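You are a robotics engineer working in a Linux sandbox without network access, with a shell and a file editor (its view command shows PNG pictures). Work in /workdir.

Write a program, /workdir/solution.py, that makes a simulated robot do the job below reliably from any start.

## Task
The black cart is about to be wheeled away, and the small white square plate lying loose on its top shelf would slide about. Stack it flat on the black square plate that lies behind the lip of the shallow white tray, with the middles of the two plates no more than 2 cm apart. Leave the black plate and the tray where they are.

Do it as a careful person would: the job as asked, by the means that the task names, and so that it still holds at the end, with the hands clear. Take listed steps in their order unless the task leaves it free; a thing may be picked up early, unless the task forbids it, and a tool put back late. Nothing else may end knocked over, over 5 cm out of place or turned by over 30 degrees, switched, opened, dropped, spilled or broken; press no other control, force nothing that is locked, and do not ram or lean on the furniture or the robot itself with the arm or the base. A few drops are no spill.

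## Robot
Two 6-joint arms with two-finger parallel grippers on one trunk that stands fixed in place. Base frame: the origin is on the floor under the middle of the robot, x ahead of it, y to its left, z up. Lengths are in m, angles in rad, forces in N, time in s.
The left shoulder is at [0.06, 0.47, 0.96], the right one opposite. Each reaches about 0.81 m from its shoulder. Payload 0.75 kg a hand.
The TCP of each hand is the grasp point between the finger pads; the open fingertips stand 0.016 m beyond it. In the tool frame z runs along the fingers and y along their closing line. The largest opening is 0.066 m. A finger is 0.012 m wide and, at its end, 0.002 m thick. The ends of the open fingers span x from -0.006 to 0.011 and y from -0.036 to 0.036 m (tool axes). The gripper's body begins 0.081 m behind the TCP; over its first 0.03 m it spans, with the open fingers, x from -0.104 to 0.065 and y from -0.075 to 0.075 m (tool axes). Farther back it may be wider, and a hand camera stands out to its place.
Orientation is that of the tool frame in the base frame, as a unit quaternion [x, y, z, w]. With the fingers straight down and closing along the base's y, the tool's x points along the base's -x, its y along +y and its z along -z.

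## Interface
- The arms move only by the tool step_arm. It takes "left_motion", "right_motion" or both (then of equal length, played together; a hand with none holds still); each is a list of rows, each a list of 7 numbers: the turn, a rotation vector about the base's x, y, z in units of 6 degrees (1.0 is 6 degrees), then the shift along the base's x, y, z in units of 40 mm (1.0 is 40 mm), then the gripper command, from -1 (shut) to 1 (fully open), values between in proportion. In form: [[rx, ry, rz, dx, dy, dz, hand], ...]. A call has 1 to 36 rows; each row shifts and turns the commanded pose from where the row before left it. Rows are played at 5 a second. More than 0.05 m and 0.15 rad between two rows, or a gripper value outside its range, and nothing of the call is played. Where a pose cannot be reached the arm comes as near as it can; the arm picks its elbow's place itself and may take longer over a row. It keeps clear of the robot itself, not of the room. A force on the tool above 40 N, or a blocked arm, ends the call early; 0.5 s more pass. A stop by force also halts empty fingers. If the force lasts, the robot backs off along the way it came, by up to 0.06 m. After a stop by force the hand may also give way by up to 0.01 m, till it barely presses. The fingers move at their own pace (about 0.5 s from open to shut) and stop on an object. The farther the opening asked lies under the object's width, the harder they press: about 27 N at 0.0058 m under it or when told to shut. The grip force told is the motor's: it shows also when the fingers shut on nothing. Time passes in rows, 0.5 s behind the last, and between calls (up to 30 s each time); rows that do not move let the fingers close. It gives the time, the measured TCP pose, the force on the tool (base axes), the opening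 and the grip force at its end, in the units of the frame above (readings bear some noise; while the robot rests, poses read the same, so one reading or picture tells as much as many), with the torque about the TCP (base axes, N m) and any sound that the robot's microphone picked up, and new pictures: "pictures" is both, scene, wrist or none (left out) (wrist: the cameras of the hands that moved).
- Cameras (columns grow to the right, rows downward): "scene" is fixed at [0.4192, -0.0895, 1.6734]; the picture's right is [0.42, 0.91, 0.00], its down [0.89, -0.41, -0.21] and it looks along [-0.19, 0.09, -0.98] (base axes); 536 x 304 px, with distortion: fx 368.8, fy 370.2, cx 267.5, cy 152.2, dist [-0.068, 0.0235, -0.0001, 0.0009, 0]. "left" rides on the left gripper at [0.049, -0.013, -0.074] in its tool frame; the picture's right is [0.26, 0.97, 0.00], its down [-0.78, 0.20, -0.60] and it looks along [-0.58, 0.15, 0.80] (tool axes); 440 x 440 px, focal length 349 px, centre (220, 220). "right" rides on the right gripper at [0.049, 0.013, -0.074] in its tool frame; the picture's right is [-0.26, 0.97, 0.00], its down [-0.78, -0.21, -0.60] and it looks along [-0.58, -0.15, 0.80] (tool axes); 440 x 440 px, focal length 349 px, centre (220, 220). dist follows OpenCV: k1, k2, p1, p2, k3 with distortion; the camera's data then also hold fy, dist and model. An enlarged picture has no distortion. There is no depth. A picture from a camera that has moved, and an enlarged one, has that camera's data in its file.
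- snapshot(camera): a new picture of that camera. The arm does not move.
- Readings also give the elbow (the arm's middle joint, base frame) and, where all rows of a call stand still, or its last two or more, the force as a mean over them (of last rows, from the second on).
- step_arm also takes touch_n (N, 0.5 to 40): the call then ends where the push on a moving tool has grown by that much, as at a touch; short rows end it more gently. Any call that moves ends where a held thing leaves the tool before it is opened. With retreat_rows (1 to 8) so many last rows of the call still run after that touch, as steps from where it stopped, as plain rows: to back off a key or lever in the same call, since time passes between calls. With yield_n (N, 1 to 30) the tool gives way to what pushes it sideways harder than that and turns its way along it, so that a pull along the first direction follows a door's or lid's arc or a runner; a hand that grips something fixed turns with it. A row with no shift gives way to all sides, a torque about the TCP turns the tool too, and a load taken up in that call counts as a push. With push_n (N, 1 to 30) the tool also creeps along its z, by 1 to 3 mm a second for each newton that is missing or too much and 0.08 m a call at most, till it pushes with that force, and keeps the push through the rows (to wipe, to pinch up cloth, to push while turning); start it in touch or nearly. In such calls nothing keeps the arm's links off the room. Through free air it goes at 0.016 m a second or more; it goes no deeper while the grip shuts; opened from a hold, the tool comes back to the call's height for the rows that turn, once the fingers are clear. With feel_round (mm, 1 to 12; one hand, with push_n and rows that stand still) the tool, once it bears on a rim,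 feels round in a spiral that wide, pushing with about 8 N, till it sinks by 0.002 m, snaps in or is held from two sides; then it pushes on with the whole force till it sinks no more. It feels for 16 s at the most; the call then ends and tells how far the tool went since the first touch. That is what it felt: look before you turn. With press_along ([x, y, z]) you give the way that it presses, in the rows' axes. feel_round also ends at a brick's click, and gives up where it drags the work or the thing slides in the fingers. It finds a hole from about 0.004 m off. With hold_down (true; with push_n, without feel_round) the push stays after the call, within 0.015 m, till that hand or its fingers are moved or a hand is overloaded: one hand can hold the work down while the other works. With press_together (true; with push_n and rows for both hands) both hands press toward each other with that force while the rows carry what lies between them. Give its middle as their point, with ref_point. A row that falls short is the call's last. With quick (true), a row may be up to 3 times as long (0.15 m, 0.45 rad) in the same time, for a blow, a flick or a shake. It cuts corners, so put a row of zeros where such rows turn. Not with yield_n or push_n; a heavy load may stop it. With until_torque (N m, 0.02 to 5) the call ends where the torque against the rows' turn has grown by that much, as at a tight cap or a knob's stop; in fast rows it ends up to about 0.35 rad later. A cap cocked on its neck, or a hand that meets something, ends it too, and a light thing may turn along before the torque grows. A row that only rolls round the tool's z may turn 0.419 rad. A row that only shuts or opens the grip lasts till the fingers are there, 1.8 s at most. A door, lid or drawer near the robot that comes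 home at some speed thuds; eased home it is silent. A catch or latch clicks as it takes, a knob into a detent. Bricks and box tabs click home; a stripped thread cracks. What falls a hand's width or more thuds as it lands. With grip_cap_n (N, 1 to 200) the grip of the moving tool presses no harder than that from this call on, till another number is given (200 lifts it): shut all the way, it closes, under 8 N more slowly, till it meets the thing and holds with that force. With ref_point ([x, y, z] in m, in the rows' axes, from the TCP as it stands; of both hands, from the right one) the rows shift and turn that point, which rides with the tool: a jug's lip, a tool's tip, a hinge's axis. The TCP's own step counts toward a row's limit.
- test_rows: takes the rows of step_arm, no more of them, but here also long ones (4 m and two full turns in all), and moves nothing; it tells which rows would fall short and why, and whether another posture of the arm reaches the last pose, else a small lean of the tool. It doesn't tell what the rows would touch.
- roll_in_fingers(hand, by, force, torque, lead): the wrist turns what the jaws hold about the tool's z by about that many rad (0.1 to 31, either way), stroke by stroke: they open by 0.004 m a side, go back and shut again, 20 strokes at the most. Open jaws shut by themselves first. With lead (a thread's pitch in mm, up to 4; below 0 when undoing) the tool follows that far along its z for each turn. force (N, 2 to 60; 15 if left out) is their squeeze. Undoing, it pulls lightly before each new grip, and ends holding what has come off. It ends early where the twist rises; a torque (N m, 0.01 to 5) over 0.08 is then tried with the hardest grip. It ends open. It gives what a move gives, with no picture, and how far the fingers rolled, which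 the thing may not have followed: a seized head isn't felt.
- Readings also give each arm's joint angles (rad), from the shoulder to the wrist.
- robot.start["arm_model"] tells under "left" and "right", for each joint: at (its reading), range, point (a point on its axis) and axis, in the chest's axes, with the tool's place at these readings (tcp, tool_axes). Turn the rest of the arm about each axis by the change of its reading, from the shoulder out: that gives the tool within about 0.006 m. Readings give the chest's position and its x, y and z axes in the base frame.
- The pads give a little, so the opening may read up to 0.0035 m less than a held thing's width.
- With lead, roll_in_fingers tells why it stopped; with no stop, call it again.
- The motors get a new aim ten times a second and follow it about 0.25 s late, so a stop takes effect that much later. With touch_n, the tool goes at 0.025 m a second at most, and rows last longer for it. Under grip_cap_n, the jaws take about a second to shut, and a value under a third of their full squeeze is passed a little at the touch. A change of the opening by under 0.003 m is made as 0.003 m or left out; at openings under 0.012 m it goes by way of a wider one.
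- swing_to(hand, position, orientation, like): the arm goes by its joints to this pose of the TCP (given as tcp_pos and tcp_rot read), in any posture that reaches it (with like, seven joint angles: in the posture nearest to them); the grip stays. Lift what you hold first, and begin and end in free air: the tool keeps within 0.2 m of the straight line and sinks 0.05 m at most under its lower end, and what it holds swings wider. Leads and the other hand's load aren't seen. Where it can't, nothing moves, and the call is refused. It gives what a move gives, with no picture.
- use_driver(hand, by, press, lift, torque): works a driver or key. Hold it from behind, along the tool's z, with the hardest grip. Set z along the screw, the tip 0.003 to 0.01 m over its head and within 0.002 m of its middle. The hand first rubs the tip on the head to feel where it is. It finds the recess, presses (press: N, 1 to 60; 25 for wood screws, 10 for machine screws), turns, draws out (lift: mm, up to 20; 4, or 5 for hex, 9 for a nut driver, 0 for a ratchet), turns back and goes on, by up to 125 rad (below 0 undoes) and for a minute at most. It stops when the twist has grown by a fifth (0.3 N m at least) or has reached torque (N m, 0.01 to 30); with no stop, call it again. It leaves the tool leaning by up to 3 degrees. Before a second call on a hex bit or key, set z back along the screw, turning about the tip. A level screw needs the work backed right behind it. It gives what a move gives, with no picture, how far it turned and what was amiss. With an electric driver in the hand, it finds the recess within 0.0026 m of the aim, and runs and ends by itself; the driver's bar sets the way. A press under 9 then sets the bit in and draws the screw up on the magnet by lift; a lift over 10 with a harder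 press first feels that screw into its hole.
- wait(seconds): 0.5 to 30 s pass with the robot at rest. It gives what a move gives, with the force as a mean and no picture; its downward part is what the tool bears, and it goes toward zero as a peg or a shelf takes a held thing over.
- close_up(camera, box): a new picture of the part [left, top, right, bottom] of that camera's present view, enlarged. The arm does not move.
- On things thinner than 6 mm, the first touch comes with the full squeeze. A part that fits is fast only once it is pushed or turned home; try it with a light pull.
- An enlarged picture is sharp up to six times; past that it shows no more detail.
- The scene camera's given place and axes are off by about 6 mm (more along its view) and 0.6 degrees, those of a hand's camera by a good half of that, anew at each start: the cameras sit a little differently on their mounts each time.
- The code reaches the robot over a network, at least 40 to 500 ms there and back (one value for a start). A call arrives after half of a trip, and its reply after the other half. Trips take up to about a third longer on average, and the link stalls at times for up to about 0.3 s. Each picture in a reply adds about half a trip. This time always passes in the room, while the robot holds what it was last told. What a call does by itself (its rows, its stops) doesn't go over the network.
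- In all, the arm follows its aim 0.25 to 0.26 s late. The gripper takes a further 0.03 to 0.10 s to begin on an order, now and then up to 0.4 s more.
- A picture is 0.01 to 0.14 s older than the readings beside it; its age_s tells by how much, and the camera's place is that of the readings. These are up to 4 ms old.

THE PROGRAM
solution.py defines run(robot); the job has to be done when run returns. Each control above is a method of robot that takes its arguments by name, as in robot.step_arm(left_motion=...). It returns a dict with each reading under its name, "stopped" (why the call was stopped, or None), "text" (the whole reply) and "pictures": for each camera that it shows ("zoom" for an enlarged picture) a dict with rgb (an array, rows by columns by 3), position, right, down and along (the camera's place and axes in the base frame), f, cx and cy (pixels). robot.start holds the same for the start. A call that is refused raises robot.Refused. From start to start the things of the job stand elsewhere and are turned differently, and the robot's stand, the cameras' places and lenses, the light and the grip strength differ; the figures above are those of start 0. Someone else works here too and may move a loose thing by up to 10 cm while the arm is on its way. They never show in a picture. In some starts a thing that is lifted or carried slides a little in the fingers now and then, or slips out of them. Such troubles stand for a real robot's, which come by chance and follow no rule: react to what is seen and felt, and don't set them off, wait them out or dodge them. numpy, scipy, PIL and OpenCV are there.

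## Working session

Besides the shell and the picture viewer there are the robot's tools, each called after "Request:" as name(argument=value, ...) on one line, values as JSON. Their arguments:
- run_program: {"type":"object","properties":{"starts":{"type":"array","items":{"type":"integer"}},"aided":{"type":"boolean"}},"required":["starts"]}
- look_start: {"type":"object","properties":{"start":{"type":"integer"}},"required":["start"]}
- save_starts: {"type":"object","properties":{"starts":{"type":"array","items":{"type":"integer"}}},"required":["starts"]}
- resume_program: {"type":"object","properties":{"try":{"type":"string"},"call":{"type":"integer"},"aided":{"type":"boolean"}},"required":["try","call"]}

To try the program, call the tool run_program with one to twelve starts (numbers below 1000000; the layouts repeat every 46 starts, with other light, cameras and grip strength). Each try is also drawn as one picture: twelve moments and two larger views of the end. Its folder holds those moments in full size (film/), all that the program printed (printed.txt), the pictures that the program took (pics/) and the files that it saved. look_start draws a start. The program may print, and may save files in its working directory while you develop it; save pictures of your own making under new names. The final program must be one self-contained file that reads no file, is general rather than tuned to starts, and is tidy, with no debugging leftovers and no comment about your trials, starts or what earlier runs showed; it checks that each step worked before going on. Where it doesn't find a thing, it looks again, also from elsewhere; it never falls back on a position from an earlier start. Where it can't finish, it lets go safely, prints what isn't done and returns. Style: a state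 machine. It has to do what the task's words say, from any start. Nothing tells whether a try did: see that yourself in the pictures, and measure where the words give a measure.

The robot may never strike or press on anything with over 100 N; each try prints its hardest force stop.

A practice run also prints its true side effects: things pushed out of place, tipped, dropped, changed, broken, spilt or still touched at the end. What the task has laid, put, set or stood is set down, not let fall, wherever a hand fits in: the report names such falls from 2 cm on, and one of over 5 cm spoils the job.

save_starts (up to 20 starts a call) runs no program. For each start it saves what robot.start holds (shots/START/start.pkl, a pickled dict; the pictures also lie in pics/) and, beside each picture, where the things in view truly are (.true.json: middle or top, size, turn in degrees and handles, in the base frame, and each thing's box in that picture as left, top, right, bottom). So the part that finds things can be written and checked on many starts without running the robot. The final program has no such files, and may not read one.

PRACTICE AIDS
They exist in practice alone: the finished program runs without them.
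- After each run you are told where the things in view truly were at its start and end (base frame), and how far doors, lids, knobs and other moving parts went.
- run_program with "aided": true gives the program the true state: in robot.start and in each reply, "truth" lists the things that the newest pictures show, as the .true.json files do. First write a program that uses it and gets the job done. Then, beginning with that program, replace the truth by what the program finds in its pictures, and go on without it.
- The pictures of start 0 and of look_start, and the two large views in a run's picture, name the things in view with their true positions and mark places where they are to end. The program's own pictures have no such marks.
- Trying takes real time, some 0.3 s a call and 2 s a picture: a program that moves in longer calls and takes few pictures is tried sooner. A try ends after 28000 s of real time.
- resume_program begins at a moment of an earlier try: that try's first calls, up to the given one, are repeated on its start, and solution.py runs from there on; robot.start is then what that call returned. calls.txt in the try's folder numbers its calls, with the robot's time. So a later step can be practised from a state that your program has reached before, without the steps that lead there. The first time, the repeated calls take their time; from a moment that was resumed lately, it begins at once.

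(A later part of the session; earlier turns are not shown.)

Request:
run_program(starts=[221563,745644,722323,197331,454794,228751,922618,731903,181100,944333,278584,428523])

```text
start 221563: the program ran to its end; ended at 51 s after 34 calls; force stops 0; side effects: none; picture: runs/023_start221563/film.png
truly, at the start (base frame, m): plastic specimen middle [0.35, -0.013, 0.853], turned 0.0 degrees; plastic specimen middle [0.408, -0.163, 0.857], turned 2.0 degrees; specimen tray middle [0.37, -0.163, 0.856], turned 0.0 degrees; led driver middle [0.365, -0.347, 0.869], turned -8.0 degrees; power supply middle [0.36, -0.503, 0.871], turned -2.0 degrees; smoke sensor middle [0.567, -0.349, 0.872], turned 3.0 degrees; relay box middle [0.553, -0.513, 0.875], turned 0.0 degrees
truly, at the end (base frame, m): plastic specimen middle [0.408, -0.162, 0.863], turned 2.0 degrees; plastic specimen middle [0.405, -0.162, 0.857], turned 2.0 degrees; specimen tray middle [0.37, -0.162, 0.856], turned 0.0 degrees; power supply middle [0.36, -0.503, 0.871], turned -2.0 degrees; led driver middle [0.365, -0.346, 0.869], turned -8.0 degrees; relay box middle [0.553, -0.513, 0.875], turned 0.0 degrees; smoke sensor middle [0.567, -0.348, 0.872], turned 3.0 degrees

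start 745644: the program ran to its end; ended at 59 s after 33 calls; force stops 0; side effects: none; picture: runs/023_start745644/film.png
truly, at the start (base frame, m): plastic specimen middle [0.4, 0.22, 0.853], turned 0.0 degrees; plastic specimen middle [0.458, 0.07, 0.857], turned 2.0 degrees; specimen tray middle [0.42, 0.07, 0.856], turned 0.0 degrees; led driver middle [0.415, -0.114, 0.869], turned -8.0 degrees; power supply middle [0.41, -0.27, 0.871], turned -2.0 degrees; smoke sensor middle [0.617, -0.116, 0.872], turned 3.0 degrees; relay box middle [0.603, -0.28, 0.875], turned 0.0 degrees
truly, at the end (base frame, m): plastic specimen middle [0.46, 0.069, 0.863], turned 2.0 degrees; plastic specimen middle [0.459, 0.069, 0.857], turned 2.0 degrees; specimen tray middle [0.42, 0.07, 0.856], turned 0.0 degrees; power supply middle [0.41, -0.27, 0.871], turned -2.0 degrees

start 722323: the program ran to its end; ended at 48 s after 33 calls; force stops 0; side effects: none; picture: runs/023_start722323/film.png
truly, at the start (base frame, m): plastic specimen middle [0.35, 0.029, 0.853], turned 0.0 degrees; plastic specimen middle [0.408, -0.121, 0.857], turned 2.0 degrees; specimen tray middle [0.37, -0.121, 0.856], turned 0.0 degrees; led driver middle [0.365, -0.305, 0.869], turned -8.0 degrees; smoke sensor middle [0.567, -0.307, 0.872], turned 3.0 degrees; power supply middle [0.36, -0.461, 0.871], turned -2.0 degrees; relay box middle [0.553, -0.471, 0.875], turned 0.0 degrees
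truly, at the end (base frame, m): plastic specimen middle [0.408, -0.119, 0.863], turned 2.0 degrees; plastic specimen middle [0.409, -0.119, 0.857], turned 2.0 degrees; specimen tray middle [0.37, -0.12, 0.856], turned 0.0 degrees; power supply middle [0.36, -0.46, 0.871], turned -2.0 degrees; relay box middle [0.553, -0.47, 0.875], turned 0.0 degrees; led driver middle [0.365, -0.303, 0.869], turned -8.0 degrees; smoke sensor middle [0.567, -0.305, 0.872], turned 3.0 degrees

start 197331: the program ran to its end; ended at 98 s after 63 calls; force stops 0; side effects: none; picture: runs/023_start197331/film.png
truly, at the start (base frame, m): plastic specimen middle [0.503, 0.07, 0.853], turned 0.0 degrees; plastic specimen middle [0.561, -0.08, 0.857], turned 2.0 degrees; specimen tray middle [0.523, -0.08, 0.856], turned 0.0 degrees; led driver middle [0.518, -0.264, 0.869], turned -8.0 degrees
truly, at the end (base frame, m): plastic specimen middle [0.563, -0.08, 0.863], turned 2.0 degrees; plastic specimen middle [0.561, -0.081, 0.857], turned 2.0 degrees; specimen tray middle [0.523, -0.081, 0.856], turned 0.0 degrees; power supply middle [0.513, -0.421, 0.871], turned -2.0 degrees; led driver middle [0.518, -0.265, 0.869], turned -8.0 degrees

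start 454794: the program ran to its end; ended at 119 s after 58 calls; force stops 0; side effects: none; picture: runs/023_start454794/film.png
truly, at the start (base frame, m): plastic specimen middle [0.508, 0.07, 0.853], turned 0.0 degrees; plastic specimen middle [0.566, -0.08, 0.857], turned 2.0 degrees; specimen tray middle [0.528, -0.08, 0.856], turned 0.0 degrees; led driver middle [0.523, -0.264, 0.869], turned -8.0 degrees; power supply middle [0.518, -0.42, 0.871], turned -2.0 degrees
truly, at the end (base frame, m): plastic specimen middle [0.566, -0.082, 0.863], turned -88.0 degrees; plastic specimen middle [0.566, -0.08, 0.857], turned 2.0 degrees; specimen tray middle [0.528, -0.08, 0.856], turned 0.0 degrees; power supply middle [0.518, -0.42, 0.871], turned -2.0 degrees; led driver middle [0.523, -0.263, 0.869], turned -8.0 degrees

start 228751: the program ran to its end; ended at 53 s after 33 calls; force stops 0; side effects: none; picture: runs/023_start228751/film.png
truly, at the start (base frame, m): plastic specimen middle [0.473, 0.02, 0.853], turned 0.0 degrees; plastic specimen middle [0.531, -0.13, 0.857], turned 2.0 degrees; specimen tray middle [0.493, -0.13, 0.856], turned 0.0 degrees; led driver middle [0.488, -0.314, 0.869], turned -8.0 degrees; power supply middle [0.483, -0.47, 0.871], turned -2.0 degrees
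truly, at the end (base frame, m): plastic specimen middle [0.53, -0.129, 0.863], turned 2.0 degrees; plastic specimen middle [0.531, -0.129, 0.857], turned 2.0 degrees; specimen tray middle [0.493, -0.129, 0.856], turned 0.0 degrees; power supply middle [0.483, -0.469, 0.871], turned -2.0 degrees; led driver middle [0.488, -0.313, 0.869], turned -8.0 degrees; relay box middle [0.676, -0.48, 0.875], turned 0.0 degrees

start 922618: the program ran to its end; ended at 50 s after 33 calls; force stops 0; side effects: none; picture: runs/023_start922618/film.png
truly, at the start (base frame, m): plastic specimen middle [0.323, -0.03, 0.853], turned 0.0 degrees; plastic specimen middle [0.381, -0.18, 0.857], turned 2.0 degrees; specimen tray middle [0.343, -0.18, 0.856], turned 0.0 degrees; led driver middle [0.338, -0.364, 0.869], turned -8.0 degrees; power supply middle [0.333, -0.52, 0.871], turned -2.0 degrees; smoke sensor middle [0.54, -0.366, 0.872], turned 3.0 degrees
truly, at the end (base frame, m): plastic specimen middle [0.381, -0.18, 0.863], turned 2.0 degrees; plastic specimen middle [0.381, -0.179, 0.857], turned 2.0 degrees; specimen tray middle [0.343, -0.179, 0.856], turned 0.0 degrees; power supply middle [0.333, -0.519, 0.871], turned -2.0 degrees; relay box middle [0.526, -0.53, 0.875], turned 0.0 degrees; led driver middle [0.338, -0.363, 0.869], turned -8.0 degrees; smoke sensor middle [0.54, -0.365, 0.872], turned 3.0 degrees

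start 731903: the program ran to its end; ended at 52 s after 33 calls; force stops 0; side effects: none; picture: runs/023_start731903/film.png
truly, at the start (base frame, m): plastic specimen middle [0.35, -0.015, 0.853], turned 0.0 degrees; plastic specimen middle [0.408, -0.165, 0.857], turned 2.0 degrees; specimen tray middle [0.37, -0.165, 0.856], turned 0.0 degrees; led driver middle [0.365, -0.349, 0.869], turned -8.0 degrees; power supply middle [0.36, -0.505, 0.871], turned -2.0 degrees; smoke sensor middle [0.567, -0.351, 0.872], turned 3.0 degrees; relay box middle [0.553, -0.515, 0.875], turned 0.0 degrees
truly, at the end (base frame, m): plastic specimen middle [0.409, -0.165, 0.863], turned 2.0 degrees; plastic specimen middle [0.405, -0.163, 0.857], turned 2.0 degrees; specimen tray middle [0.37, -0.163, 0.856], turned 0.0 degrees; power supply middle [0.36, -0.503, 0.871], turned -2.0 degrees; led driver middle [0.365, -0.346, 0.869], turned -8.0 degrees; relay box middle [0.553, -0.513, 0.875], turned 0.0 degrees; smoke sensor middle [0.567, -0.349, 0.872], turned 3.0 degrees

start 181100: the program ran to its end; ended at 54 s after 34 calls; force stops 0; side effects: none; picture: runs/023_start181100/film.png
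truly, at the start (base frame, m): plastic specimen middle [0.35, 0.066, 0.853], turned 0.0 degrees; plastic specimen middle [0.408, -0.084, 0.857], turned 2.0 degrees; specimen tray middle [0.37, -0.084, 0.856], turned 0.0 degrees; led driver middle [0.365, -0.268, 0.869], turned -8.0 degrees; smoke sensor middle [0.567, -0.27, 0.872], turned 3.0 degrees; power supply middle [0.36, -0.424, 0.871], turned -2.0 degrees; relay box middle [0.553, -0.434, 0.875], turned 0.0 degrees
truly, at the end (base frame, m): plastic specimen middle [0.406, -0.082, 0.863], turned 1.0 degrees; plastic specimen middle [0.404, -0.084, 0.857], turned 2.0 degrees; specimen tray middle [0.37, -0.083, 0.856], turned 0.0 degrees; power supply middle [0.36, -0.424, 0.871], turned -2.0 degrees; relay box middle [0.553, -0.434, 0.875], turned 0.0 degrees; led driver middle [0.365, -0.267, 0.869], turned -8.0 degrees; smoke sensor middle [0.567, -0.269, 0.872], turned 3.0 degrees

start 944333: the program ran to its end; ended at 59 s after 33 calls; force stops 0; side effects: none; picture: runs/023_start944333/film.png
truly, at the start (base frame, m): plastic specimen middle [0.323, -0.03, 0.853], turned 0.0 degrees; plastic specimen middle [0.381, -0.18, 0.857], turned 2.0 degrees; specimen tray middle [0.343, -0.18, 0.856], turned 0.0 degrees; led driver middle [0.338, -0.364, 0.869], turned -8.0 degrees; smoke sensor middle [0.54, -0.366, 0.872], turned 3.0 degrees; power supply middle [0.333, -0.52, 0.871], turned -2.0 degrees; relay box middle [0.526, -0.53, 0.875], turned 0.0 degrees
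truly, at the end (base frame, m): plastic specimen middle [0.38, -0.178, 0.863], turned 2.0 degrees; plastic specimen middle [0.378, -0.18, 0.857], turned 2.0 degrees; specimen tray middle [0.343, -0.18, 0.856], turned 0.0 degrees; power supply middle [0.333, -0.52, 0.871], turned -2.0 degrees; relay box middle [0.526, -0.53, 0.875], turned 0.0 degrees; led driver middle [0.338, -0.363, 0.869], turned -8.0 degrees; smoke sensor middle [0.54, -0.366, 0.872], turned 3.0 degrees

start 278584: the program ran to its end; ended at 101 s after 59 calls; force stops 0; side effects: none; picture: runs/023_start278584/film.png
truly, at the start (base frame, m): plastic specimen middle [0.564, 0.02, 0.853], turned 0.0 degrees; plastic specimen middle [0.622, -0.13, 0.857], turned 2.0 degrees; specimen tray middle [0.584, -0.13, 0.856], turned 0.0 degrees; led driver middle [0.579, -0.314, 0.869], turned -8.0 degrees; power supply middle [0.574, -0.47, 0.871], turned -2.0 degrees
truly, at the end (base frame, m): plastic specimen middle [0.623, -0.13, 0.863], turned -78.0 degrees; plastic specimen middle [0.622, -0.131, 0.857], turned 2.0 degrees; specimen tray middle [0.584, -0.131, 0.856], turned 0.0 degrees; power supply middle [0.574, -0.471, 0.871], turned -2.0 degrees; led driver middle [0.579, -0.314, 0.869], turned -8.0 degrees

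start 428523: the program ran to its end; ended at 100 s after 58 calls; force stops 0; side effects: none; picture: runs/023_start428523/film.png
truly, at the start (base frame, m): plastic specimen middle [0.569, 0.07, 0.853], turned 0.0 degrees; plastic specimen middle [0.627, -0.08, 0.857], turned 2.0 degrees; specimen tray middle [0.589, -0.08, 0.856], turned 0.0 degrees; led driver middle [0.584, -0.264, 0.869], turned -8.0 degrees
truly, at the end (base frame, m): plastic specimen middle [0.629, -0.08, 0.863], turned -70.0 degrees; plastic specimen middle [0.627, -0.079, 0.857], turned 2.0 degrees; specimen tray middle [0.589, -0.079, 0.856], turned 0.0 degrees; power supply middle [0.579, -0.419, 0.871], turned -2.0 degrees
```

```bash
cd /workdir && cat runs/02[0-3]_*/printed.txt | wc -c; ls runs/023_start197331 runs/023_start197331/pics | head -70; for d in runs/02[0-3]_*; do n=$(grep -c close_up $d/calls.txt); if [ $n -ne 2 ]; then echo "$d surveys=$n : $(ls $d/pics | grep png | sed 's/.png//; s/^[0-9]*_//' | uniq -c | awk '{printf "%s×%s ", $2,$1}')"; fi; done
```

```text
0
runs/023_start197331:
calls.txt
film
film.png
pics
printed.txt
solution.py

runs/023_start197331/pics:
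000_left.json
000_left.png
000_right.json
000_right.png
000_scene.json
000_scene.png
003_scene.json
003_scene.png
004_zoom.json
004_zoom.png
008_left.json
008_left.png
010_left.json
010_left.png
013_left.json
013_left.png
015_left.json
015_left.png
017_left.json
017_left.png
020_left.json
020_left.png
023_left.json
023_left.png
026_left.json
026_left.png
037_scene.json
037_scene.png
038_zoom.json
038_zoom.png
042_right.json
042_right.png
044_right.json
044_right.png
048_right.json
048_right.png
051_right.json
051_right.png
053_right.json
053_right.png
056_right.json
056_right.png
058_right.json
058_right.png
062_right.json
062_right.png
065_right.json
065_right.png
076_scene.json
076_scene.png
077_zoom.json
077_zoom.png
runs/021_start69008 surveys=3 : left×1 right×1 scene×2 zoom×1 left×7 scene×1 zoom×1 right×8 scene×1 zoom×1 
runs/021_start69021 surveys=3 : left×1 right×1 scene×2 zoom×1 left×7 scene×1 zoom×1 right×9 scene×1 zoom×1 
runs/021_start69033 surveys=3 : left×1 right×1 scene×2 zoom×1 left×6 scene×1 zoom×1 right×8 scene×1 zoom×1 
runs/023_start197331 surveys=3 : left×1 right×1 scene×2 zoom×1 left×8 scene×1 zoom×1 right×9 scene×1 zoom×1 
runs/023_start278584 surveys=3 : left×1 right×1 scene×2 zoom×1 left×6 scene×1 zoom×1 right×8 scene×1 zoom×1 
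runs/023_start428523 surveys=3 : left×1 right×1 scene×2 zoom×1 left×6 scene×1 zoom×1 right×8 scene×1 zoom×1 
runs/023_start454794 surveys=3 : left×1 right×1 scene×2 zoom×1 left×6 scene×1 zoom×1 right×8 scene×1 zoom×1 
```

View /workdir/runs/023_start197331/film.png

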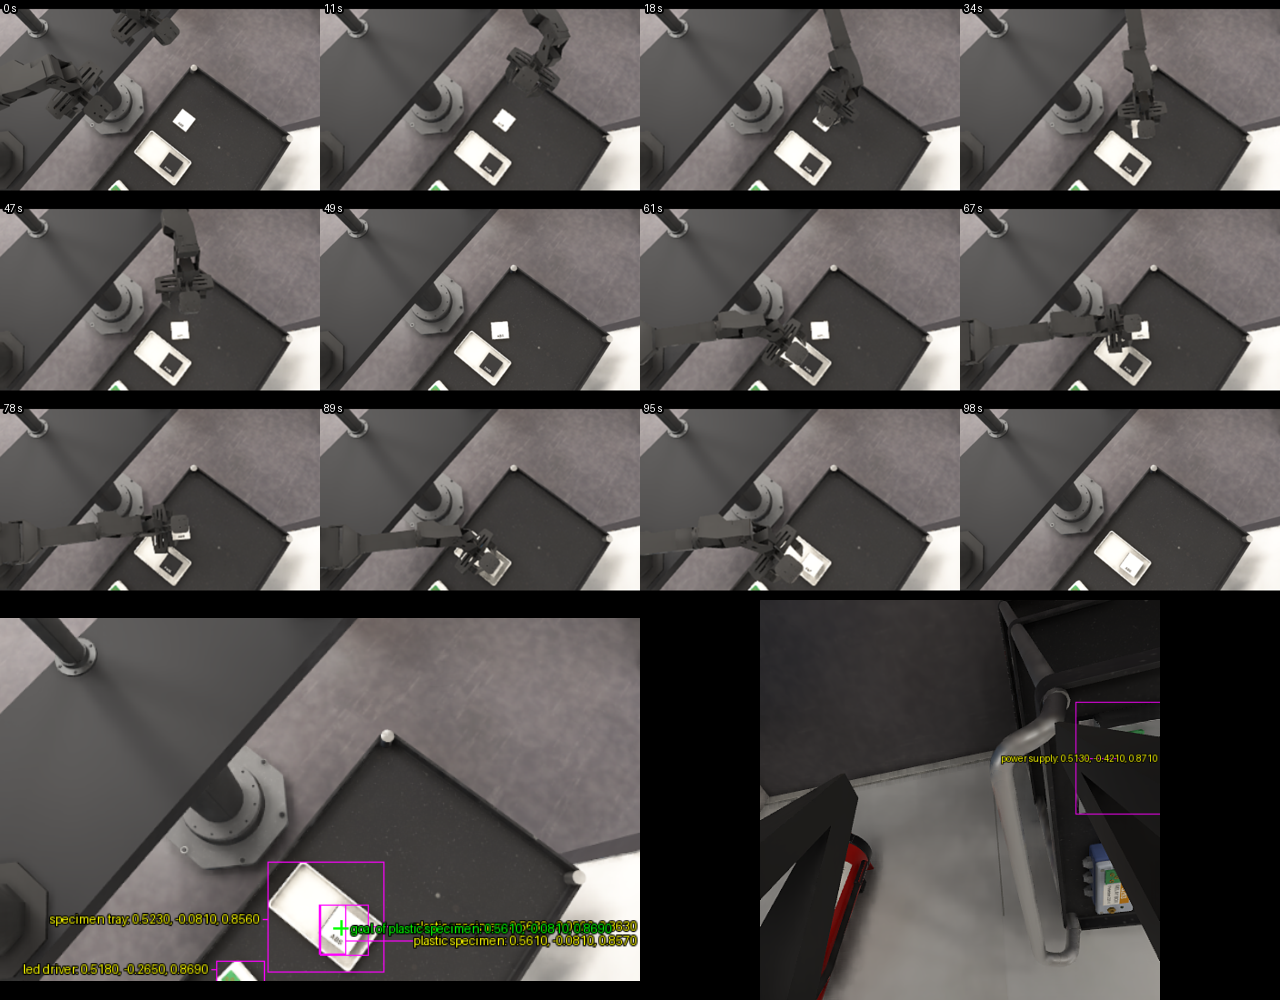

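```bash
cd /workdir && md5sum solution.py runs/023_start428523/solution.py runs/020_start4611/solution.py && grep -n "print(" solution.py
```

```text
2530fa521c3b00be3fac9e7f1d788a98  solution.py
2530fa521c3b00be3fac9e7f1d788a98  runs/023_start428523/solution.py
2530fa521c3b00be3fac9e7f1d788a98  runs/020_start4611/solution.py
1144:                    print(f"The {arm.hand} arm was stopped: {stop}")
1145:        print(f"Not done: the white plate is not stacked on the black one, as {self.trouble}.")
```

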